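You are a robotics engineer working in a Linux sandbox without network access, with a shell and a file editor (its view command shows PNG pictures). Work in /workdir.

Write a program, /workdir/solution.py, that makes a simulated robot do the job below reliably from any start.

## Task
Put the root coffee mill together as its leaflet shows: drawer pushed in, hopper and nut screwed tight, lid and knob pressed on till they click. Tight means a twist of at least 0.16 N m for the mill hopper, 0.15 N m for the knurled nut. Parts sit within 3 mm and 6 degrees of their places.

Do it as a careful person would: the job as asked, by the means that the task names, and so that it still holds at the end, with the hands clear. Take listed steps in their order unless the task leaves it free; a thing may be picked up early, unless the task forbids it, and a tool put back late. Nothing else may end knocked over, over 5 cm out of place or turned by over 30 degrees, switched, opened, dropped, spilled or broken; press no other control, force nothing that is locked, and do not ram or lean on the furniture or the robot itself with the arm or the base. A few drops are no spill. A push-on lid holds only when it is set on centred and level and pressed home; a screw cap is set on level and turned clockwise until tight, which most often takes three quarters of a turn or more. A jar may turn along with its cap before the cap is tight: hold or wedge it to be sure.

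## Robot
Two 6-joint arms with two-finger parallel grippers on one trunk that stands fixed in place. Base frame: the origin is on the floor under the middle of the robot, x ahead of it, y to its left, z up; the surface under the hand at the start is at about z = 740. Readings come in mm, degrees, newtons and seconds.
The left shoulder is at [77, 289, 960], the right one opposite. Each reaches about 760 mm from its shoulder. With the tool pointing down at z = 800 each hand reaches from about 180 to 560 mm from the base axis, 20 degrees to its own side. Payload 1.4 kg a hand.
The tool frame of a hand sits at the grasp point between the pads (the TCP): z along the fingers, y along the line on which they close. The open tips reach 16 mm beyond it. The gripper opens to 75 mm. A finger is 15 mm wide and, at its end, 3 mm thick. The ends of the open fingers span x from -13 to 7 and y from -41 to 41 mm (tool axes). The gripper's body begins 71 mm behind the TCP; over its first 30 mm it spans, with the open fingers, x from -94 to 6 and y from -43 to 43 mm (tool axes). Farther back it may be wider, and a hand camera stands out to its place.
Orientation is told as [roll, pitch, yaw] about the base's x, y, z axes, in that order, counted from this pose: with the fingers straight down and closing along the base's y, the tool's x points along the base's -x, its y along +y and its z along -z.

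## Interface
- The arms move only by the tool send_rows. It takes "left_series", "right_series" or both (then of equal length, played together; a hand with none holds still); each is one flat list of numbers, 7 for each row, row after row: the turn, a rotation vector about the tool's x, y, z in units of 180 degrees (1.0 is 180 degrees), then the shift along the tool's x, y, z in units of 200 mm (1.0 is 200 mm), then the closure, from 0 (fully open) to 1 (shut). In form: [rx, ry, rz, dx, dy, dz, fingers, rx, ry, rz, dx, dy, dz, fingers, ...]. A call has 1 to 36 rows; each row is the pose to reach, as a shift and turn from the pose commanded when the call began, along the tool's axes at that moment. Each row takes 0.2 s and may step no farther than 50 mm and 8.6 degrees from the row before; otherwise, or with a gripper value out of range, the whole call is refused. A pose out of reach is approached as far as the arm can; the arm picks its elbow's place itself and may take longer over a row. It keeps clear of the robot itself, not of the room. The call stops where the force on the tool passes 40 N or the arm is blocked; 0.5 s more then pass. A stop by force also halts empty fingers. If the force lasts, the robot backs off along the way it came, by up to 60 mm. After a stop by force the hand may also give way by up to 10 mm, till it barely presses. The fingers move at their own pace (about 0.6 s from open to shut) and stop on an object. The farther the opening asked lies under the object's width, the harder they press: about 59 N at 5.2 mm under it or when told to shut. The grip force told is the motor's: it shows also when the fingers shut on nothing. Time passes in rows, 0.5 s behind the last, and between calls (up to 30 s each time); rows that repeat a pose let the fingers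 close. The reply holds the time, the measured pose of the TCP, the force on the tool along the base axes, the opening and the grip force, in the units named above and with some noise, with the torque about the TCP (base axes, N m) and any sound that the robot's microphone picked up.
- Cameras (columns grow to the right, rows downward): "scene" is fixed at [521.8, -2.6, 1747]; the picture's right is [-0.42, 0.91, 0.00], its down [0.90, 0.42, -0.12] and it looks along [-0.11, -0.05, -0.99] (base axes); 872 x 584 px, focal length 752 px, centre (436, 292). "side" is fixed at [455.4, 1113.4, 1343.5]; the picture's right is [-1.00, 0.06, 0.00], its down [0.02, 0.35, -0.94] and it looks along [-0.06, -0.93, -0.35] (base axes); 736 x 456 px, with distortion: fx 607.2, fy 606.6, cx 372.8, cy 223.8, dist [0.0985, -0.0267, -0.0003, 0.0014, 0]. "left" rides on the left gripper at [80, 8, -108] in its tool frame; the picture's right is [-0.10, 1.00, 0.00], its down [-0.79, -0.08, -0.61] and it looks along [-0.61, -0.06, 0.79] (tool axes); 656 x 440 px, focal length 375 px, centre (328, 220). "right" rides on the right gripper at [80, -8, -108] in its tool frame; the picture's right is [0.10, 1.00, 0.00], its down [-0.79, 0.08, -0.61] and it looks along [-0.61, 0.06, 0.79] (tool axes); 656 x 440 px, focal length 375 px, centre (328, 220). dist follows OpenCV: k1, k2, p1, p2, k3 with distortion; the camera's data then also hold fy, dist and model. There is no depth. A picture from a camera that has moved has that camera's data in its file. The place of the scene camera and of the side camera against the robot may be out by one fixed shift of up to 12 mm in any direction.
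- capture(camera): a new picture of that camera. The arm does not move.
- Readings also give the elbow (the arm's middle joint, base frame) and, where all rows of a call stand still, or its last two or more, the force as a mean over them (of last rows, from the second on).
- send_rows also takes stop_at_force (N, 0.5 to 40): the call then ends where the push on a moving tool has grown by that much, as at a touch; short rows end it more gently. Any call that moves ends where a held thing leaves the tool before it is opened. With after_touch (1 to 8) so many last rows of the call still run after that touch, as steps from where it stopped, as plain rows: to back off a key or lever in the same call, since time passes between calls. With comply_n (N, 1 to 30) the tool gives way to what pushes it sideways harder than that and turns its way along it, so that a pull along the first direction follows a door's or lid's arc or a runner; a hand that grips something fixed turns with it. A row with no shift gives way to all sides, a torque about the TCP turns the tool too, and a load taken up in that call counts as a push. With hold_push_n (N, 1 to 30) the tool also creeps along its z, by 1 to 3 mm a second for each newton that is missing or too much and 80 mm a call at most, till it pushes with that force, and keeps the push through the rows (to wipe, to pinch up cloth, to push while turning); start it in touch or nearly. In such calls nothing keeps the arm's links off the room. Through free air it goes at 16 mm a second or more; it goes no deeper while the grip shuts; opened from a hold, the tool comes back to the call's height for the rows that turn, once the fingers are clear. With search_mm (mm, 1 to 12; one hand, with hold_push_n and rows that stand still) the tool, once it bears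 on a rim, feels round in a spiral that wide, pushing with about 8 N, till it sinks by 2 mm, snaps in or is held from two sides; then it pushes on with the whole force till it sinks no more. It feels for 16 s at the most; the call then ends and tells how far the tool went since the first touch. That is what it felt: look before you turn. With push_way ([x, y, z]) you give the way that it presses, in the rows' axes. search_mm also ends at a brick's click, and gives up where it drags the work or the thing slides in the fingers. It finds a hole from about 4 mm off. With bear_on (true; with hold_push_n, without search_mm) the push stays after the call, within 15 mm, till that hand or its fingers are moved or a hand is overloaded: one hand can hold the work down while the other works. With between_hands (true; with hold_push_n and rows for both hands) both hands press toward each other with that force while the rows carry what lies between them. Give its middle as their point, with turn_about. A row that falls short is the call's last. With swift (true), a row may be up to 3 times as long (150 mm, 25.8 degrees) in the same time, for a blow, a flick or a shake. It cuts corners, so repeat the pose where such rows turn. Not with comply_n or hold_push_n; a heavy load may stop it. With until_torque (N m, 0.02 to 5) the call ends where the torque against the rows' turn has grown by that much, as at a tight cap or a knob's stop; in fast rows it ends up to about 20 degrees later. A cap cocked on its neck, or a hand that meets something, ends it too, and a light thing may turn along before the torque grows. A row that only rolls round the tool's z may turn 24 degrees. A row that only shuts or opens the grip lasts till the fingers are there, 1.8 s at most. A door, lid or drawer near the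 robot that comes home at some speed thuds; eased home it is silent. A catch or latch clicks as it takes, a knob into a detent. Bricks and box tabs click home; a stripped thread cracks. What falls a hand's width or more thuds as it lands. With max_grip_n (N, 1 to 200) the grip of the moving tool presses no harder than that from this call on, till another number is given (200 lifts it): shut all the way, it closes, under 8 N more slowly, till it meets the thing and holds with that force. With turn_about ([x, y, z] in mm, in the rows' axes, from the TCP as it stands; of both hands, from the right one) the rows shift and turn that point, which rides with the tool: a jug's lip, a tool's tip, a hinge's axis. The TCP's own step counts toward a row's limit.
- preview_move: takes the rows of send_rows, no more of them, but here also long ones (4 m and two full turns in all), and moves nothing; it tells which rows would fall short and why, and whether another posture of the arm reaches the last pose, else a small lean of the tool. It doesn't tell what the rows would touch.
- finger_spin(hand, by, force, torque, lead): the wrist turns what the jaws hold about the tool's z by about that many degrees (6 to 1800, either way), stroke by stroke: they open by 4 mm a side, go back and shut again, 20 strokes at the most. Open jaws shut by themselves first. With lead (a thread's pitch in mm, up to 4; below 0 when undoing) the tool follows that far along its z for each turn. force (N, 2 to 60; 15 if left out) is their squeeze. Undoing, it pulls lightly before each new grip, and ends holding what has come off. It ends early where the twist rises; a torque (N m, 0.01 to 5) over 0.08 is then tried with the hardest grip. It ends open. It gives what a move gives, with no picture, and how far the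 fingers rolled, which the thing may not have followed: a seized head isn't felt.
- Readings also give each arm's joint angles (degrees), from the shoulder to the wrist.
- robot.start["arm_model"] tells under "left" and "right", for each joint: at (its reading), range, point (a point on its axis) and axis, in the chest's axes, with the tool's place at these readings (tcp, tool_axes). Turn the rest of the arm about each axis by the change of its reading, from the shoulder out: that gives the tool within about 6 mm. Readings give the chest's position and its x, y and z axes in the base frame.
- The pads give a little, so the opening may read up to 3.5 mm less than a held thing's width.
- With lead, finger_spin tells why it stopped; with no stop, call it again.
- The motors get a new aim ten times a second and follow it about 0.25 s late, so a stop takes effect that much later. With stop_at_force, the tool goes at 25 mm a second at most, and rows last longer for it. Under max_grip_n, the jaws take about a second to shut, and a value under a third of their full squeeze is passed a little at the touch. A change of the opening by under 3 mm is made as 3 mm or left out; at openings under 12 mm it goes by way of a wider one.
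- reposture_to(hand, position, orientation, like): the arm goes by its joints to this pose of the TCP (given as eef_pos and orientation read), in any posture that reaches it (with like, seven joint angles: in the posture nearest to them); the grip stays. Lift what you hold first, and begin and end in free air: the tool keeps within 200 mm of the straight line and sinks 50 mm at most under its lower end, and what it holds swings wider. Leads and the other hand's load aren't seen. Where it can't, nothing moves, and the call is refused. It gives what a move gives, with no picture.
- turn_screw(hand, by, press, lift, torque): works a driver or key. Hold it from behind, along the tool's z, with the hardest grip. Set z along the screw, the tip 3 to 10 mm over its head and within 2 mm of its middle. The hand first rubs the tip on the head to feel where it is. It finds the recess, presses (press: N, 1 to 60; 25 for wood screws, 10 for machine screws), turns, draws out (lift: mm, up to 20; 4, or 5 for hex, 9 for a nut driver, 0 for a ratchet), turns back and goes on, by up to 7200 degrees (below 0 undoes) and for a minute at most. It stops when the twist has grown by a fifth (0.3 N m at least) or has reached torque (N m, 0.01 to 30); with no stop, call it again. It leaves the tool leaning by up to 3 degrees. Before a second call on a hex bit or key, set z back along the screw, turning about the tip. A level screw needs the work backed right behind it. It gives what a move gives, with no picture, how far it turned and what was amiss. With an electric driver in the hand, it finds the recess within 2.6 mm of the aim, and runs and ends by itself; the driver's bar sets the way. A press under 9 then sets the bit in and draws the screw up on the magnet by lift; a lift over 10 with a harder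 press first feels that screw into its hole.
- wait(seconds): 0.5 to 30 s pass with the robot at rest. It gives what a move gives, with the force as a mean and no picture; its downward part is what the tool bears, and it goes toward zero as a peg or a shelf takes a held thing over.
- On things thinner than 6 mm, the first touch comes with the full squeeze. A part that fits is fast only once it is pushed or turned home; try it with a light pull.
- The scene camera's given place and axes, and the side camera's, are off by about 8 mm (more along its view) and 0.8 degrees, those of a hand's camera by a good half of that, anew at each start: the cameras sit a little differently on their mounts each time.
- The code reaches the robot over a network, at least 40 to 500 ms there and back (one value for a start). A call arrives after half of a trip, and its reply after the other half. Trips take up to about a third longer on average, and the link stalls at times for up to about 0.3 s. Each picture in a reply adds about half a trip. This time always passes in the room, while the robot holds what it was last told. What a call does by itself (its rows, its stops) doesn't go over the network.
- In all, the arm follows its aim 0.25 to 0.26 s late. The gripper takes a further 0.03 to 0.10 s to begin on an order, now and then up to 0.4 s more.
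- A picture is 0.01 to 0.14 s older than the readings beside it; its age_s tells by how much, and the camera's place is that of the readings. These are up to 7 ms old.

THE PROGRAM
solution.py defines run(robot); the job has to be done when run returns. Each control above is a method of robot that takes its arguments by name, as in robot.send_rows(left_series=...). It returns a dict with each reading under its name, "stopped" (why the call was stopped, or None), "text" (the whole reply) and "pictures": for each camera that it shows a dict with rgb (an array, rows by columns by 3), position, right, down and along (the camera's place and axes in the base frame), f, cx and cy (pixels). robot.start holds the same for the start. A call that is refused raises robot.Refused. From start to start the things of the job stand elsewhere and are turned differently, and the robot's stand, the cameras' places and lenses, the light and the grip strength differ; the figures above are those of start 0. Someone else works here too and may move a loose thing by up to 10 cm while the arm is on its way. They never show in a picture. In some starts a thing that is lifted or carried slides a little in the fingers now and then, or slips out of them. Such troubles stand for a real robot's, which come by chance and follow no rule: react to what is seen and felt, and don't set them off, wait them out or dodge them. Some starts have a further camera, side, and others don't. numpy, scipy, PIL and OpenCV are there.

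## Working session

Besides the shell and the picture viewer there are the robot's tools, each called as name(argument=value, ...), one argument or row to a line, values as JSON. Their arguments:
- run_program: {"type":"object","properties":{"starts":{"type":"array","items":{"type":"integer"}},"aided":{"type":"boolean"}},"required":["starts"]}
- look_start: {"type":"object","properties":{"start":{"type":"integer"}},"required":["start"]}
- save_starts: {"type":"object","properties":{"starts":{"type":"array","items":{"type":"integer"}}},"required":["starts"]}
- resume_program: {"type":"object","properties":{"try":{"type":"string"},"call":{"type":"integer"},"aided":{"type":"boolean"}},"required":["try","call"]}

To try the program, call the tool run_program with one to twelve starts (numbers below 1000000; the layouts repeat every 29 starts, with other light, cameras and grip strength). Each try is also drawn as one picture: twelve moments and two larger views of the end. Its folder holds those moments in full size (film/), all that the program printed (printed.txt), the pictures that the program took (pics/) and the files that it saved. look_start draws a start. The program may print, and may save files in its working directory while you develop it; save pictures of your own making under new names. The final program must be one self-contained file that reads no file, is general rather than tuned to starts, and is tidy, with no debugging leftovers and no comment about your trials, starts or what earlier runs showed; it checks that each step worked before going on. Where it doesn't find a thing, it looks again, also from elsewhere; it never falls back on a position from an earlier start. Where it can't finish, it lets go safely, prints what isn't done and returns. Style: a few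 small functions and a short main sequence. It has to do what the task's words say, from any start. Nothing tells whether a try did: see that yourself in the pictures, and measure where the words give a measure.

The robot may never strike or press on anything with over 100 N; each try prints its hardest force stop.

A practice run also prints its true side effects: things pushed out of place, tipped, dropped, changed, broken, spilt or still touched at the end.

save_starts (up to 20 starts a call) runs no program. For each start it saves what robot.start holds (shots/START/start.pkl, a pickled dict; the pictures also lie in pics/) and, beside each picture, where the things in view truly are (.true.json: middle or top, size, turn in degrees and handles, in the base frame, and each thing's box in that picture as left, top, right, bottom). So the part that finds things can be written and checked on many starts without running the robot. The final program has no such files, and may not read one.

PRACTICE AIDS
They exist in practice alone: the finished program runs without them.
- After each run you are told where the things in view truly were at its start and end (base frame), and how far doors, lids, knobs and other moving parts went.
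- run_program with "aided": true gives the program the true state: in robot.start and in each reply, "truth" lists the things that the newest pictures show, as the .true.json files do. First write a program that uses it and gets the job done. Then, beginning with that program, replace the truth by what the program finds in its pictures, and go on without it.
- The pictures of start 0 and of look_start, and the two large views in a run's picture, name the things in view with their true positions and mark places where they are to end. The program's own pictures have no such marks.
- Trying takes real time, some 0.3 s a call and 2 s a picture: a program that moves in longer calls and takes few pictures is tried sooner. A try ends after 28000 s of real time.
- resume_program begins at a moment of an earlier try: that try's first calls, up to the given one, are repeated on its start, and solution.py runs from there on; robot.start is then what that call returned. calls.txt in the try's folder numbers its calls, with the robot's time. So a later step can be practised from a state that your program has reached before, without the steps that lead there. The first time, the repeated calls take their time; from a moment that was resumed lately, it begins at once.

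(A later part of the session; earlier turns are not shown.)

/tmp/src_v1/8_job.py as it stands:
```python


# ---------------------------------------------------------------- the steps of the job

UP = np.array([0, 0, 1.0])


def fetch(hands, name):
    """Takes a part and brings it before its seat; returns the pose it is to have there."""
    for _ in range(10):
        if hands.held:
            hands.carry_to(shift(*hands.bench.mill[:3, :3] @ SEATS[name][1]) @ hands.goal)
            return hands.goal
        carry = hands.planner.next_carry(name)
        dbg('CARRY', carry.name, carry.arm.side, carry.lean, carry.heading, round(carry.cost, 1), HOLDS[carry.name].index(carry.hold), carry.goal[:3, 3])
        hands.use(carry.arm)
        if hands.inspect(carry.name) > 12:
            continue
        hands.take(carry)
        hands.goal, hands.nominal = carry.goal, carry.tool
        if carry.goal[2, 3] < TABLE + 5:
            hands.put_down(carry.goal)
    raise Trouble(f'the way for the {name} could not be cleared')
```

```bash
cd /workdir; cat src/7_hands.py
```

```text
# ---------------------------------------------------------------- looking, taking and carrying

PARK = {'left': np.array([75.0, -10, 95, 80, 0, 0]), 'right': np.array([-75.0, -10, 95, 80, 0, 0])}
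FIXED = spread(0.05, 0.05, 0.05, 0.05, 0.05, 0.05)
FIRM_GRIP, SLID_GRIP = spread(1, 0.5, 1, 0.4, 1.3, 0.4), spread(3, 0.7, 3, 1, 5, 1.5)
ON_MILL = {'drawer': spread(4, 0.5, 0.5, 0.1, 0.1, 0.5), 'crank': spread(0.4, 0.4, 2, 1, 3, 3),
           'spindle': spread(0.5, 0.5, 3, 1, 1, 3), 'knob': spread(2, 2, 3, 1, 1, 0.01)}


class Hands:
    """Both arms at the bench; one works while the other is parked."""

    def __init__(self, robot):
        self.robot, self.arms = robot, [Arm(robot, side) for side in SHOULDER]
        for arm in self.arms:
            arm.calibrate_camera()
            arm.follow([arm.raised(arm.pose, [1070 - arm.pose[2, 3]])[0], PARK[arm.side]], speed=40)
        self.arm, self.clicked = self.arms[0], set()
        self.held = self.carry = self.gripped = self.in_hand = self.origin = None
        overview = self.overview()
        self.bench = Bench(overview, find_mill([overview] + [View(robot.start['pictures'][side]) for side in SHOULDER]))
        self.planner = Planner(self.bench, self.arms)
        for arm in self.arms:
            self.align(arm)

    def travel(self, goal):
        load = apply(self.in_hand, corners_of(SHAPES[self.held])) if self.held else np.zeros((0, 3))
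        self.arm.follow(self.planner.route(self.arm, goal, load))

    def park(self):
        if abs(self.arm.q - PARK[self.arm.side]).max() > 8:
            self.travel(self.arm.pose_at(PARK[self.arm.side]))

    def use(self, arm):
        if arm is not self.arm and self.arm is not self.bench.guard:
            self.park()
        self.arm = arm

    def withdraw(self):
        """Parks the working arm, then the one that stands guard."""
        if self.bench.guard:
            self.use(self.bench.guard)
            self.bench.guard = None
        self.park()
        for arm in self.arms:
            if arm.closure > 0.9:
                arm.set_gap(40)

    def overview(self):
        return View(self.robot.capture(camera='scene')['pictures']['scene'])

    def survey(self):
        self.withdraw()
        self.bench.update(self.overview())

    def look_at(self, target, distance, without=(), side=0):
        """A view of a point with the hand camera; the mill, where it shows, corrects the arm's errors."""
        self.travel(self.planner.viewpoint(self.arm, target, distance, without, side))
        view = self.arm.look()
        self.see_mill(view, unsure=without)
        return view

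    def align(self, arm):
        """Lets an arm learn its errors from two views of the mill."""
        bench, seen = self.bench, 0
        self.use(arm)
        for distance, side in ((300, 0), (200, 0), (300, 30), (200, -30), (250, 60)):
            self.travel(self.planner.viewpoint(arm, bench.mill[:3, 3] + 60 * UP, distance, ['mill'], side))
            seen += self.see_mill_anew(arm.look())
            if seen == 2:
                return
        raise Trouble(f'the {arm.side} camera does not see the mill')

    def in_view(self, without):
        """What may hide things from the camera."""
        held = [(SHAPES[self.held], self.arm.pose @ self.in_hand)] if self.held else []
        return held + list(self.bench.things([*without, 'trunk', 'leaflet']).values())

    def see_mill(self, view, guess=None, unsure=()):
        """Corrects the arm's errors by the mill and those of its parts whose place is sure."""
        bench, turning = self.bench, ['knob'] if self.held == 'knob' else ['crank', 'knob']
        sure = [name for name in bench.fitted if name not in (*unsure, *turning)]
        others = self.in_view(['mill', *sure])
        return self.arm.observe(view, bench.assembly(sure), bench.mill, FIXED, others, guess) is not None

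    def see_mill_anew(self, view):
        """As see_mill, for an arm that may be far from where it is thought to be: the mill's colours lead to it."""
        mill, others = self.bench.mill, self.in_view(['mill'])
        guesses = [mill] + [likeness(view, MILL_BLOCK, mill @ spin('z', turn), 70, False)[1] for turn in (-6, 0, 6)]
        doubt = self.arm.doubt_of(mill) + FIXED
        return self.see_mill(view, max((fit(view, BODY, guess, doubt, others) for guess in guesses), key=merit).pose)

    def see_fitted(self, name, view=None):
        """Measures a part on the mill; tells whether it is seen there. The crank may have swung a little."""
        arm, bench = self.arm, self.bench
        if view is None:
            view = arm.look()
            self.see_mill(view, unsure=[name])
        shape, pose, others = SHAPES[name], bench.fitted[name], self.in_view([name])
        if name == 'crank':
            level = upright(*pose[:3, 3], yaw_of(pose))
            turned = [level @ spin('z', turn) @ spin('y', dip) for turn in range(-12, 13, 3) for dip in (-7, 0, 7)]
            pose = max(turned, key=lambda option: confirmed(view, shape, option, others))
        pose = arm.observe(view, shape, pose, ON_MILL.get(name, spread(0.6, 0.6, 3, 1, 1, 0.01)), others)
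        if pose is not None:
            bench.fitted[name] = pose
        return pose is not None

    def see_crank(self):
        """Finds with the scene camera how far the crank is turned from the leaflet's direction."""
        bench, riders = self.bench, [name for name in ('crank', 'knob') if name in self.bench.fitted]
        self.withdraw()
        view, axis = self.overview(), shift_by(bench.home('crank')[:3, 3])
        mill = bench.assembly([name for name in bench.fitted if name not in riders])
        view.pose = bench.mill @ inv(fit(view, mill, bench.mill, spread(2, 2, 1, 0.3, 0.3, 1.5)).pose) @ view.pose
        shape = [Placed(SHAPES[name], inv(HOMES['crank']) @ HOMES[name]) for name in riders]
        others = self.in_view(riders)
        guesses, colours = axis @ yaws(360, 2), view.colours()
        bar = view.pixels(apply(guesses, [(x, y, 7) for x in range(30, 60, 2) for y in (-3, 0, 3)]))
        iron = view.sample(colours['iron'] + colours['dark'], bar).mean(1)
        scores = iron * [confirmed(view, shape, pose, others) for pose in guesses]
        found = max((fit(view, shape, pose, spread(1, 1, 1, 0.5, 2, 2), others)
                     for pose in guesses[np.argsort(-scores)[:3]]), key=merit)
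        if found.support < 0.2:
            raise Trouble('the crank is not seen')
        for name in riders:
            bench.fitted[name] = axis @ spin('z', yaw_of(found.pose)) if name == 'crank' else bench.home(name)
        return wrap(yaw_of(found.pose) - yaw_of(bench.mill @ HOMES['crank']))

    def see_part(self, name, view, radius=0):
        """Measures where a loose part is, seeking it first within the radius; tells whether it is there."""
        bench = self.bench
        shape, pose, colours = SHAPES[name], bench.loose[name], SHAPES[name]
        in_block = name == 'spindle' and stands(pose)
        if in_block:
            shape, pose, colours = BLOCK + [Placed(shape, shift(z=2))], bench.block, SPINDLE_IN_BLOCK
        others = self.in_view([name, 'block'] if in_block else [name])
        if radius:
            turns = yaws(PERIOD.get(name) if stands(pose) else None) @ pose
            found = search(view, colours, apply(pose, [middle_of(colours)])[0], radius, turns)
            if not found or found[0][0] < 0.3:
                return False
            more = range(-45, 45, 15) if in_block else (0, 180) if len(turns) > 1 else ()
            guesses = resting(colours, apply(found[0][1], [middle_of(colours)])[0],
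                              np.array([pose] + [spin('z', turn) @ found[0][1] for turn in more]))
            pose = max((fit(view, shape, guess, on_table(name, guess, 4, 6), others) for guess in guesses), key=merit).pose
        elif len(edges_in_view(view, shape, pose, others)) < 40:
            return True
        pose = self.arm.observe(view, shape, pose, on_table(name, pose, 3, 3), others)
        if pose is not None:
            bench.put(name, pose)
        return pose is not None

    def inspect(self, name):
        """Looks at a loose part from near; tells whether it is about where it was thought to be."""
        bench, before = self.bench, self.bench.loose[name]
        seen = self.see_part(name, self.look_at(centre(name, before) * (1, 1, 0) + (TABLE + 12) * UP, 190, [name]), 40)
        if not seen:
            self.survey()
            if bench.stayed(name, before):
                bench.doubtful.add(name)
        return seen and bench.stayed(name, before)

    def examine(self, name, guess):
        """Tells from two sides how a doubtful part lies near a guess; True if it is there."""
        bench, place = self.bench, centre(name, guess)
        bench.loose[name] = guess
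        self.use(self.planner.nearest_arm(place))
        self.arm.set_gap(75)
        view = self.look_at(place, 190, [name], -30)
        found = bench.sightings(view, name, place, 40)
        if not found:
            return False
        place = centre(name, found[0])
        options = rank(name, view, likely_stances(name, view, place), self.in_view([name]), 9)[:10]
        bench.loose[name] = options[0][1]
        view = self.look_at(place, 190, [name], 30)
        _, pose, support = rank(name, view, options, self.in_view([name]), 3)[0]
        colours = likeness(view, SHAPES[name], pose, 2)[0]
        if support < 0.22 or colours < 0.3 or support + colours < 0.7:
            return False
        bench.put(name, pose)
        return True

    def sweep(self, name):
        """Where a doubtful part may be: in the scene picture, at its last place, or as the hand cameras see the table."""
        bench, last = self.bench, self.bench.loose.get(name)
        self.survey()
        if last is not None:
            yield from bench.sightings(bench.overview, name, last[:2, 3], 130)
            yield last
        yield from bench.sightings(bench.overview, name, bench.mill[:2, 3], 440)
        places = bench.hiding_places((bench.mill if last is None else last)[:3, 3])
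        for _ in range(8):
            target, places = places[0], places[norm(places - places[0], axis=1) > 40]
            bench.loose.pop(name, None)
            self.use(self.planner.nearest_arm(target))
            with suppress(OutOfReach):
                view = self.look_at(target, 260)
                covered = hidden(places, view.pose[:3, 3], self.in_view([]))
                places = places[~view.sees(places) | covered | (norm(places - target, axis=1) > 130)]
                yield from bench.sightings(view, name, target, 130)
            if not len(places):
                return

    def seek(self, name):
        """Looks for a part on the table; tells whether it is found."""
        bench, tried = self.bench, []
        bench.doubtful.add(name)
        for guess in self.sweep(name):
            if all(norm(centre(name, guess) - place) > 15 for place in tried):
                tried.append(centre(name, guess))
                with suppress(OutOfReach):
                    if self.examine(name, guess):
                        return True
        bench.loose.pop(name, None)
        bench.doubtful.remove(name)
        return False

    def clear_doubts(self, needed):
        """Seeks the parts that have fallen, were moved or have not been seen."""
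        bench = self.bench
        for name in sorted(bench.doubtful | {needed} - set(bench.loose)):
            self.seek(name)
        if needed not in bench.loose:
            raise Trouble(f'the {needed} was not found')

    def fit_held(self, view, in_hand, slack):
        """Fits the held part; slack is how it may have moved, in tool axes."""
        follow = to_vector(inv(in_hand) @ np.array([from_vector(step) for step in np.eye(6)]) @ in_hand).T
        follow[5] *= self.held in KEYED
        doubt = follow @ slack @ follow.T + FIXED
        return fit(view, SHAPES[self.held], self.arm.pose @ in_hand, doubt, self.in_view([])[1:])

    def see_held(self, view):
        """Measures how the part sits in the fingers, where it may have slid or tipped."""
        found, slid = (self.fit_held(view, self.gripped, slack) for slack in (FIRM_GRIP, SLID_GRIP))
        if max(found.support, slid.support) < 0.45:
            drops = np.arange(3, min(corners_of(SHAPES[self.held])[:, 2].max() - self.carry.hold.tip, 45), 6)
            guesses = [shift(z=10) @ spin('y', tip) @ shift(z=-10) @ self.gripped @ shift(z=-drop)
                       for drop in drops for tip in (-10, 0, 10)]
            slid = max([slid] + [self.fit_held(view, guess, SLID_GRIP) for guess in guesses], key=lambda f: f.support)
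        if slid.support > max(found.support + max(0.06, 0.8 / np.sqrt(slid.count + 1)), 0.36):
            found, self.gripped = slid, inv(self.arm.pose) @ slid.pose
        if found.support < 0.27:
            raise Trouble(f'the {self.held} has shifted in the fingers')
        self.in_hand = inv(self.arm.pose) @ found.pose

    def grip(self, name, hold, force=200):
        self.arm.set_gap(0, max_grip_n=force)
        if not -5.5 < self.arm.gap - hold.width < (2.5 if hold.fits else 9):
            raise Trouble(f'the fingers missed the {name}')

    def hold(self, carry, pose):
        """Shuts the fingers on a part that is at this pose."""
        self.in_hand = self.gripped = inv(self.arm.pose) @ pose
        self.grip(carry.name, carry.hold)
        self.held, self.carry = carry.name, carry

    def take(self, carry):
        """Picks a part up from the table; tells whether it was still there."""
        arm, bench, name = self.arm, self.bench, carry.name
        arm.set_gap(carry.hold.opening)
        tool = bench.loose[name] @ carry.tool
        above = np.clip(apply(bench.loose[name], corners_of(SHAPES[name]))[:, 2].max() - tool[2, 3] + 23, 20, 30)
        clear = self.planner.headroom(arm, tool, above)
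        self.travel(arm.pose_at(arm.raised(tool, [clear], 0)[0]))
        if clear > above:
            self.see_mill(arm.look())
            arm.lift(above, tool)
        for approach in (arm.move, lambda goal: arm.settle(goal, (1.5, 1.5, 1.5))):
            view = arm.look()
            self.see_mill(view)
            if not self.see_part(name, view):
                arm.lift(clear, tool)
                return False
            approach(bench.loose[name] @ carry.tool)
        bench.doubtful.add(name)
        self.hold(carry, bench.loose[name])
        self.origin = bench.loose.pop(name)
        bench.doubtful.remove(name)
        tool = arm.pose
        for _ in range(3):
            missing = self.origin[2, 3] + 25 - (arm.pose @ self.in_hand)[2, 3]
            if missing > 7:
                arm.lift((arm.pose - tool)[2, 3] + missing, tool)
                if carry.fits:
                    self.see_held(arm.look())
        if clear > above:
            arm.lift(clear, tool)
        return True

    def carry_to(self, goal):
        self.travel(goal @ inv(self.in_hand))

    def locate(self):
        """Measures the held part against the mill and gives its pose in the mill's frame."""
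        view = self.arm.look()
        self.see_mill(view)
        self.see_held(view)
        return inv(self.bench.mill) @ self.arm.pose @ self.in_hand

    def line_up(self, goal, within):
        """Brings the held part to a pose at the mill, by sight."""
        for _ in range(6):
            self.locate()
            if self.arm.is_at(goal, within, self.in_hand):
                break
            self.arm.move(goal, self.in_hand)

    def release(self):
        """Opens the fingers and tells where the part was left."""
        pose = self.arm.pose @ self.in_hand
        self.arm.relax()
        self.arm.set_gap(self.carry.hold.opening)
        self.held = None
        return pose

    def put_down(self, goal):
        """Leaves the held part on the table; if it was not upright, it has to be sought again."""
        name, arm, bench = self.held, self.arm, self.bench
        self.carry_to(shift(z=20) @ goal)
        with suppress(Trouble):
            arm.follow(arm.raised(goal @ inv(self.in_hand), np.linspace(16, -2, 5), 0), speed=8, free=False)
        bench.put(name, self.release())
        if tilt_of(goal) > 1 or not stands(self.origin):
            bench.doubtful.add(name)
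        arm.lift(25)

    def back_off(self, height):
        """Lifts the hand; where it hangs on something, it first draws its camera away from the mill."""
        arm = self.arm
        try:
            arm.lift(height)
        except Trouble:
            away = ((arm.pose @ arm.mount) - self.bench.mill)[:3, 3] * (1, 1, 0)
            arm.follow([arm.joints_for(shift_by(20 * away / norm(away)) @ arm.pose).clip(JOINT_LOW, JOINT_HIGH)], 8)
            arm.lift(height)

    def recover(self):
        """Puts back what is still held, withdraws and looks anew."""
        arm, bench, name = self.arm, self.bench, self.held
        pose = arm.pose @ self.in_hand if name else None
        if name and arm.gap > 2:
            local = inv(bench.mill) @ pose
            if name == 'drawer' and local[0, 3] < 105 and abs(local[1, 3]) < 20 and local[2, 3] < 30:
                arm.move(shift(*(108 - local[0, 3]) * bench.mill[:3, 0]) @ arm.pose)
            self.back_off(max(ARRIVAL.get(name, OVER_SPINDLE) - local[2, 3], 5) if norm(local[:2, 3]) < 80 else 25)
            goals = self.origin @ twins(name if stands(self.origin) else 'drawer')
            cost = self.planner.rate_held(name, arm, self.carry.hold, goals @ inv(self.in_hand))
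            self.put_down(goals[cost.argmin()])
        else:
            self.held = None
            arm.set_gap(max(min(arm.gap + 14, 75), 75 * (1 - arm.closure)))
            self.back_off(self.planner.headroom(arm, arm.pose, 30))
        if name:
            bench.loose.setdefault(name, resting(SHAPES[name], centre(name, pose), pose))
            bench.doubtful.add(name)
        self.survey()
```

```bash
cd /workdir; cat src/8_job.py
```

```text
# ---------------------------------------------------------------- the steps of the job

# Heights over the table at which a part can catch on its way down, and last the one at which it rests.
LEDGES = {'spindle': (80, 64.2), 'burr': (88, 82), 'hopper': (86.5,), 'lid': (167.7, 163, 154.9, 148.8, 126.5),
          'spacer': (167.7, 159.6, 153.5, 142.7), 'crank': (167.7, 159.6, 152.8), 'nut': (167,), 'knob': (178.5, 164.5)}
# Where to try next when it has caught: along and across the line of sight, and turned.
SEEKING = [(0, 0, 0), (0, 0, 0), (1, 0, 5), (-1, 0, -5), (0, 1, 0), (0, -1, 0), (2, 0, 10), (-2, 0, -10),
           (1, 1, 5), (-1, -1, -5), (1, -1, 0), (-1, 1, 0)]
SPINDLE_TOP = [Round('steel', (80, 89.3), (6, 6), 't')] + SHAPES['spindle'][3:]
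SNUG, TIGHT = 0.2, 0.42    # N m; the second is a reading, of which up to 0.2 is the wrist's own friction
SQUEEZE = {'hopper': 20, 'nut': 40}


def at_height(pose, height):
    return shift(z=TABLE + height - pose[2, 3]) @ pose


def fetch(hands, name):
    """Takes a part and brings it before its seat, having set aside what is in the way."""
    for _ in range(12):
        hands.clear_doubts(name)
        carry = hands.planner.next_carry(name)
        hands.use(carry.arm)
        if hands.inspect(carry.name) and hands.take(carry):
            if carry.fits:
                return hands.carry_to(shift_by(hands.planner.seats(name)[1]) @ carry.goal)
            hands.put_down(carry.goal)
    raise Trouble(f'the way for the {name} could not be cleared')


def sink(hands, aim, ledges):
    """Lowers the held part past ledge after ledge, leaning on it where it catches. Gives its height in the end."""
    for ledge in ledges:
        passed = ledge + 4 if ledge == ledges[-1] else ledge - 2.5
        height = (hands.arm.pose @ hands.in_hand)[2, 3] - TABLE
        if height > passed or ledge == ledges[-1]:
            hands.arm.move(at_height(aim, ledge - 5), hands.in_hand, speed=2.5, free=False)
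            height = hands.locate()[2, 3]
        if height > passed:
            hands.arm.lean(-6 * UP, hands.in_hand)
            height = hands.locate()[2, 3]
        if height > passed:
            break
    return height


def lower(hands, name):
    """Lets the held part down onto its seat; where it catches, lifts it and tries a little aside."""
    arm, ledges, beyond = hands.arm, np.array(LEDGES[name]), 0.0

    def goal():
        return upright(*hands.bench.home(name)[:3, 3], yaw_of(hands.carry.goal))

    if name == 'knob':
        hands.see_fitted('crank')
    height = hands.locate()[2, 3]
    for level in (OVER_SPINDLE - 3, ledges[0] + 12):
        if height > level + 2 and level > ledges[0] + 10:
            hands.line_up(at_height(goal(), level), (2.5, 5, 2))
    for along, across, turn in SEEKING:
        ledges = ledges[min((ledges > height + 2.5).sum(), len(ledges) - 1):]
        outside = ledges[0] == LEDGES[name][0]
        sight = goal()[:3, 3] - (arm.pose @ arm.mount)[:3, 3]
        step, turn = (1.7, 0) if outside else (0.9, turn * (name == 'crank'))
        aside = apply(spin('z', bearing(sight)), [(step * along - beyond, step * across, 0)])[0]
        aim = shift_by(aside) @ goal() @ spin('z', turn)
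        hands.line_up(at_height(aim, ledges[0] + 7), (0.9, 4, 1.2))
        height = sink(hands, aim, ledges)
        if height < min(ledges[-1] + 4, ledges[-2:].mean() if len(ledges) > 1 else np.inf):
            return
        if abs(height - LEDGES[name][0]) < 2.5:
            beyond = np.clip(0.7 * (height - ledges[0]) * norm(sight[:2]) / max(-sight[2], 50), -1.5, 1.5)
        arm.move(at_height(aim, ARRIVAL[name] if name == 'knob' else height + 7), hands.in_hand, speed=4)
        if name == 'knob':
            hands.see_fitted('crank')
            height = ARRIVAL[name]
    raise Trouble(f'the {name} does not go on')


def leave(hands, name):
    """Lets a part go on the mill and lifts the hand off it."""
    if hands.held:
        pose = hands.bench.fitted[name] = hands.release()
        if name != 'drawer':
            pose[:2, 3] = hands.bench.home(name)[:2, 3]
    hands.arm.lift(35)


def check(hands, name):
    """Looks whether a part is home, from up to three places. A click counts unless the pictures gainsay it."""
    bench, home, seen = hands.bench, hands.bench.home(name), False
    target = home[:3, 3] + corners_of(SHAPES[name])[:, 2].max() * UP + (name == 'drawer') * 33 * home[:3, 0]
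    for side in (None, 0, 40):
        if hands.see_fitted(name, None if side is None else hands.look_at(target, 160, [name], side)):
            seen, pose = True, bench.fitted[name]
            miss = abs(pose[2, 3] - home[2, 3]) - 1.5 if name in hands.clicked else norm(pose[:3, 3] - home[:3, 3])
            if miss < (2 if side is None else 2.5) and tilt_of(pose) < (12 if name == 'crank' else 5):
                if name != 'crank':
                    bench.fitted[name] = upright(*home[:3, 3], yaw_of(home if name == 'drawer' else pose))
                return
    if not seen and name in hands.clicked:
        return
    if not seen and hands.seek(name):
        del bench.fitted[name]
    hands.clicked.discard(name)
    raise Trouble(f'the {name} is not home')


def reach(hands, name, tool, hold):
    """Brings the open hand around a part on the mill; tool is the TCP pose from its base, in the room's axes."""
    arm, fitted = hands.arm, hands.bench.fitted
    arm.set_gap(hold.opening)
    hands.travel(shift_by(fitted[name][:3, 3] + 25 * UP) @ tool)
    hands.see_fitted(name)
    arm.move(shift_by(fitted[name][:3, 3]) @ tool)
    hands.see_fitted(name)
    arm.settle(shift_by(fitted[name][:3, 3]) @ tool, (2, 2.5, 2))


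def bring(hands, name):
    """Has a part in hand on its seat: fetches it, or takes hold again where an earlier go left it."""
    bench = hands.bench
    if name in bench.fitted:
        carry = hands.planner.regrip(name)
        hands.use(carry.arm)
        reach(hands, name, spin('z', yaw_of(carry.goal)) @ carry.tool, carry.hold)
        hands.hold(carry, upright(*bench.fitted[name][:3, 3], yaw_of(carry.goal)))
        del bench.fitted[name]
    else:
        fetch(hands, name)
    lower(hands, name)


def set_on(hands, name):
    bring(hands, name)
    leave(hands, name)
    check(hands, name)


def read_square(hands, name):
    """Finds how the spindle's square is turned, from three sides."""
    pose, scores = hands.bench.fitted[name], 0
    hands.use(hands.planner.nearest_arm(pose[:3, 3]))
    options = pose @ yaws(90, 5)
    for side in (-45, 0, 45):
        view = hands.look_at(pose[:3, 3] + 93 * UP, 130, [name], side)
        fits = [fit(view, SPINDLE_TOP, option, spread(0.7, 0.7, 0.7, 0.05, 0.05, 1)) for option in options]
        scores += np.array([(found.support - 0.2) * found.count for found in fits])
    hands.bench.fitted[name] = options[np.argmax(2 * scores + np.roll(scores, 1) + np.roll(scores, -1))]


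def set_crank(hands, name):
    if name not in hands.bench.fitted:
        read_square(hands, 'spindle')
    set_on(hands, name)


def press(hands, name):
    """Presses the held part down and eases off, harder each time; gives up where it yields without a click."""
    arm, clicks = hands.arm, hands.arm.clicks
    arm.relax()
    rest, place, newton, eased = arm.command, arm.pose @ hands.in_hand, arm.preload(-UP, hands.in_hand), 0
    for force in (4, 8, 14, 20, 25, 30, 35, 40, 45):
        forces, eased = np.interp(range(1, 29), (0, 17, 19, 28), (eased, force, force, min(force, 8))), min(force, 8)
        if arm.play(rest + np.outer(forces, newton)):
            return
        if arm.clicks > clicks or norm(difference(arm.pose @ hands.in_hand, place)[:3]) > 11:
            break
    arm.play(np.linspace(arm.command, rest, 5)[1:])


def press_on(hands, name):
    """Sets a part on and presses it till it clicks."""
    if name not in hands.clicked:
        clicks = sum(arm.clicks for arm in hands.arms)
        bring(hands, name)
        if sum(arm.clicks for arm in hands.arms) == clicks:
            press(hands, name)
        if sum(arm.clicks for arm in hands.arms) == clicks:
            raise Trouble(f'the {name} does not click')
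        hands.clicked.add(name)
        leave(hands, name)
    if name == 'knob':
        hands.see_crank()
    check(hands, name)


def enter(hands, goal):
    """Brings the drawer's back end into the mill; where it strikes the front, aims a little to the other side."""
    mill, aside = hands.bench.mill, np.zeros(3)
    goal = inv(mill) @ goal
    for _ in range(10):
        hands.line_up(mill @ shift_by(aside + (52, 0, 0)) @ goal, (1.2, 1.5, 0.8))
        hands.arm.move(mill @ shift_by(aside + (36, 0, 0)) @ goal, hands.in_hand, speed=3, free=False)
        miss = (hands.locate() - goal)[:3, 3]
        if miss[0] < 41:
            return
        aside -= np.clip(miss / 2, -1.2, 1.2) * (0, 1, 1)
    raise Trouble('the drawer does not go in')


def slide_in(hands, name):
    """Slides the drawer in as far as the grip allows, then pushes it home with the fingertips."""
    bench, home, out = hands.bench, hands.bench.home(name), hands.bench.mill[:3, 0]
    if name not in bench.fitted:
        fetch(hands, name)
        enter(hands, hands.carry.goal)
        hands.arm.move(shift(z=-1.5) @ hands.carry.goal, hands.in_hand, speed=5, free=False)
        hands.locate()
        leave(hands, name)
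    arm, tool = hands.planner.drawer_push()
    hands.use(arm)
    arm.set_gap(30)
    hands.travel(shift_by(((bench.fitted[name] - home)[:3, 3] @ out + 14) * out) @ tool)
    hands.see_mill(arm.look(), unsure=[name])
    arm.move(shift_by(-2 * out) @ tool, speed=4, free=False)
    rest = arm.command
    arm.play(np.linspace(rest, rest + arm.preload(-7 * out, FINGERTIP), 7)[1:])
    arm.play(np.linspace(arm.command, rest, 5)[1:])
    arm.move(shift_by(25 * out) @ tool)
    bench.fitted[name] = home
    hands.travel(hands.planner.viewpoint(arm, apply(bench.mill, [(52, 0, 35)])[0], 170, [name]))
    check(hands, name)


def turning(hands, angle, step):
    """Commands that turn the hand about the spindle, bearing lightly down."""
    arm = hands.arm
    turns = hands.bench.about_axis(np.linspace(0, angle, int(abs(angle) / step) + 2)[1:])
    path = arm.joints_for(turns @ arm.pose)
    return path + sag(path) + arm.preload(-4 * UP)


def twist(hands, angle):
    """Turns what the fingers hold; tells whether its resistance ended the stroke."""
    aims = turning(hands, angle, 5)
    return bool(hands.arm.play([*aims, aims[-1] - hands.arm.preload(-4 * UP)], until_torque=SNUG))


def pull_tight(hands, angle):
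    """Turns on in small steps; tells whether the twist got high enough."""
    arm = hands.arm
    for aim in turning(hands, angle, 3):
        if arm.play([aim]) or arm.twist > TIGHT:
            break
    tight = arm.twist > TIGHT
    arm.relax()
    return tight


def tighten(hands, name, stroke):
    """Screws a cap down stroke by stroke, and pulls it tight once it resists."""
    arm, hold, bench, home, snug = stroke.arm, HOLDS[name][0], hands.bench, hands.bench.home(name), False
    hands.use(arm)
    reach(hands, name, spin('z', yaw_of(home)) @ stroke.tool, hold)
    for _ in range(int(3600 / stroke.angle)):
        hands.grip(name, hold, SQUEEZE[name])
        above = bench.fitted[name][2, 3] - home[2, 3]
        tight = snug and pull_tight(hands, -min(stroke.angle, 60))
        snug = not snug and twist(hands, -stroke.angle) and above < 2.5
        arm.set_gap(hold.opening)
        if tight and above < 1.8:
            return leave(hands, name)
        grip = shift(z=above) @ home @ stroke.tool
        arm.move(grip, speed=30)
        if not hands.see_fitted(name):
            raise Trouble(f'the {name} is not seen')
        arm.settle(grip, (2.5, 3, 3))
    raise Trouble(f'the {name} does not screw down')


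def start_thread(hands, name):
    """Sets a cap on and gives it its first part of a turn."""
    if name not in hands.bench.fitted:
        bring(hands, name)
        twist(hands, -FIRST_STROKE)
        leave(hands, name)


def screw_hopper(hands, name):
    start_thread(hands, name)
    tighten(hands, name, hands.planner.stroke(name))
    check(hands, name)


def screw_nut(hands, name):
    """The spindle turns along with the nut, so the other hand stops the crank meanwhile."""
    start_thread(hands, name)
    hands.see_crank()
    stroke, stop = hands.planner.crank_stop()
    guard = next(arm for arm in hands.arms if arm is not stroke.arm)
    hands.use(guard)
    guard.set_gap(0)
    hands.travel(shift(z=30) @ stop)
    hands.see_mill(guard.look(), unsure=[name])
    guard.move(stop)
    hands.see_mill(guard.look(), unsure=[name])
    guard.settle(stop, (3, 3, 3))
    hands.bench.guard = guard
    tighten(hands, name, stroke)
    check(hands, name)
    hands.withdraw()


def turn_crank(hands, direction):
    """Turns the crank by the tight nut to a direction, counted from the leaflet's."""
    hold = HOLDS['nut'][0]
    for _ in range(10):
        angle = wrap(direction - hands.see_crank())
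        if abs(angle) < 3:
            return
        stroke = hands.planner.stroke('nut')
        angle = np.clip(angle, -stroke.angle, stroke.angle)
        hands.use(stroke.arm)
        reach(hands, 'nut', spin('z', yaw_of(hands.bench.mill) - (stroke.angle + angle) / 2) @ stroke.tool, hold)
        hands.grip('nut', hold, SQUEEZE['nut'])
        twist(hands, angle)
        hands.arm.set_gap(hold.opening)
        leave(hands, 'nut')
    raise Trouble('the crank does not turn to its place')


def press_knob(hands, name):
    if name not in hands.bench.fitted:
        hands.clear_doubts(name)
        turn_crank(hands, hands.planner.handy_crank_direction())
    press_on(hands, name)


def aim_crank(hands, name):
    turn_crank(hands, 0)


STEPS = [(slide_in, 'drawer'), (set_on, 'spindle'), (set_on, 'burr'), (screw_hopper, 'hopper'), (press_on, 'lid'),
         (set_on, 'spacer'), (set_crank, 'crank'), (screw_nut, 'nut'), (press_knob, 'knob'), (aim_crank, 'crank')]


def attempt(hands, step, name):
    """Does a step; after a trouble it recovers and tries again. Tells whether the step is done."""
    troubles = Counter()
    while sum(troubles.values()) < 14 and max(troubles.values(), default=0) < 5:
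        try:
            if troubles:
                hands.recover()
            step(hands, name)
            return True
        except (Trouble, hands.robot.Refused) as trouble:
            print(f'Trouble with the {name}: {trouble}')
            troubles[str(trouble)] += 1
            hands.arm.mishaps.append(hands.arm.pose)
    return False


def let_go(hands, _):
    if hands.held:
        hands.recover()
    hands.withdraw()


def run(robot):
    try:
        hands = Hands(robot)
    except Trouble as trouble:
        print('Nothing is done:', trouble)
        return
    left = list(STEPS)
    while left and attempt(hands, *left[0]):
        del left[0]
    attempt(hands, let_go, 'hands')
    print('Not done: ' + ', '.join(dict.fromkeys(name for _, name in left)) if left else 'The mill is put together.')
```

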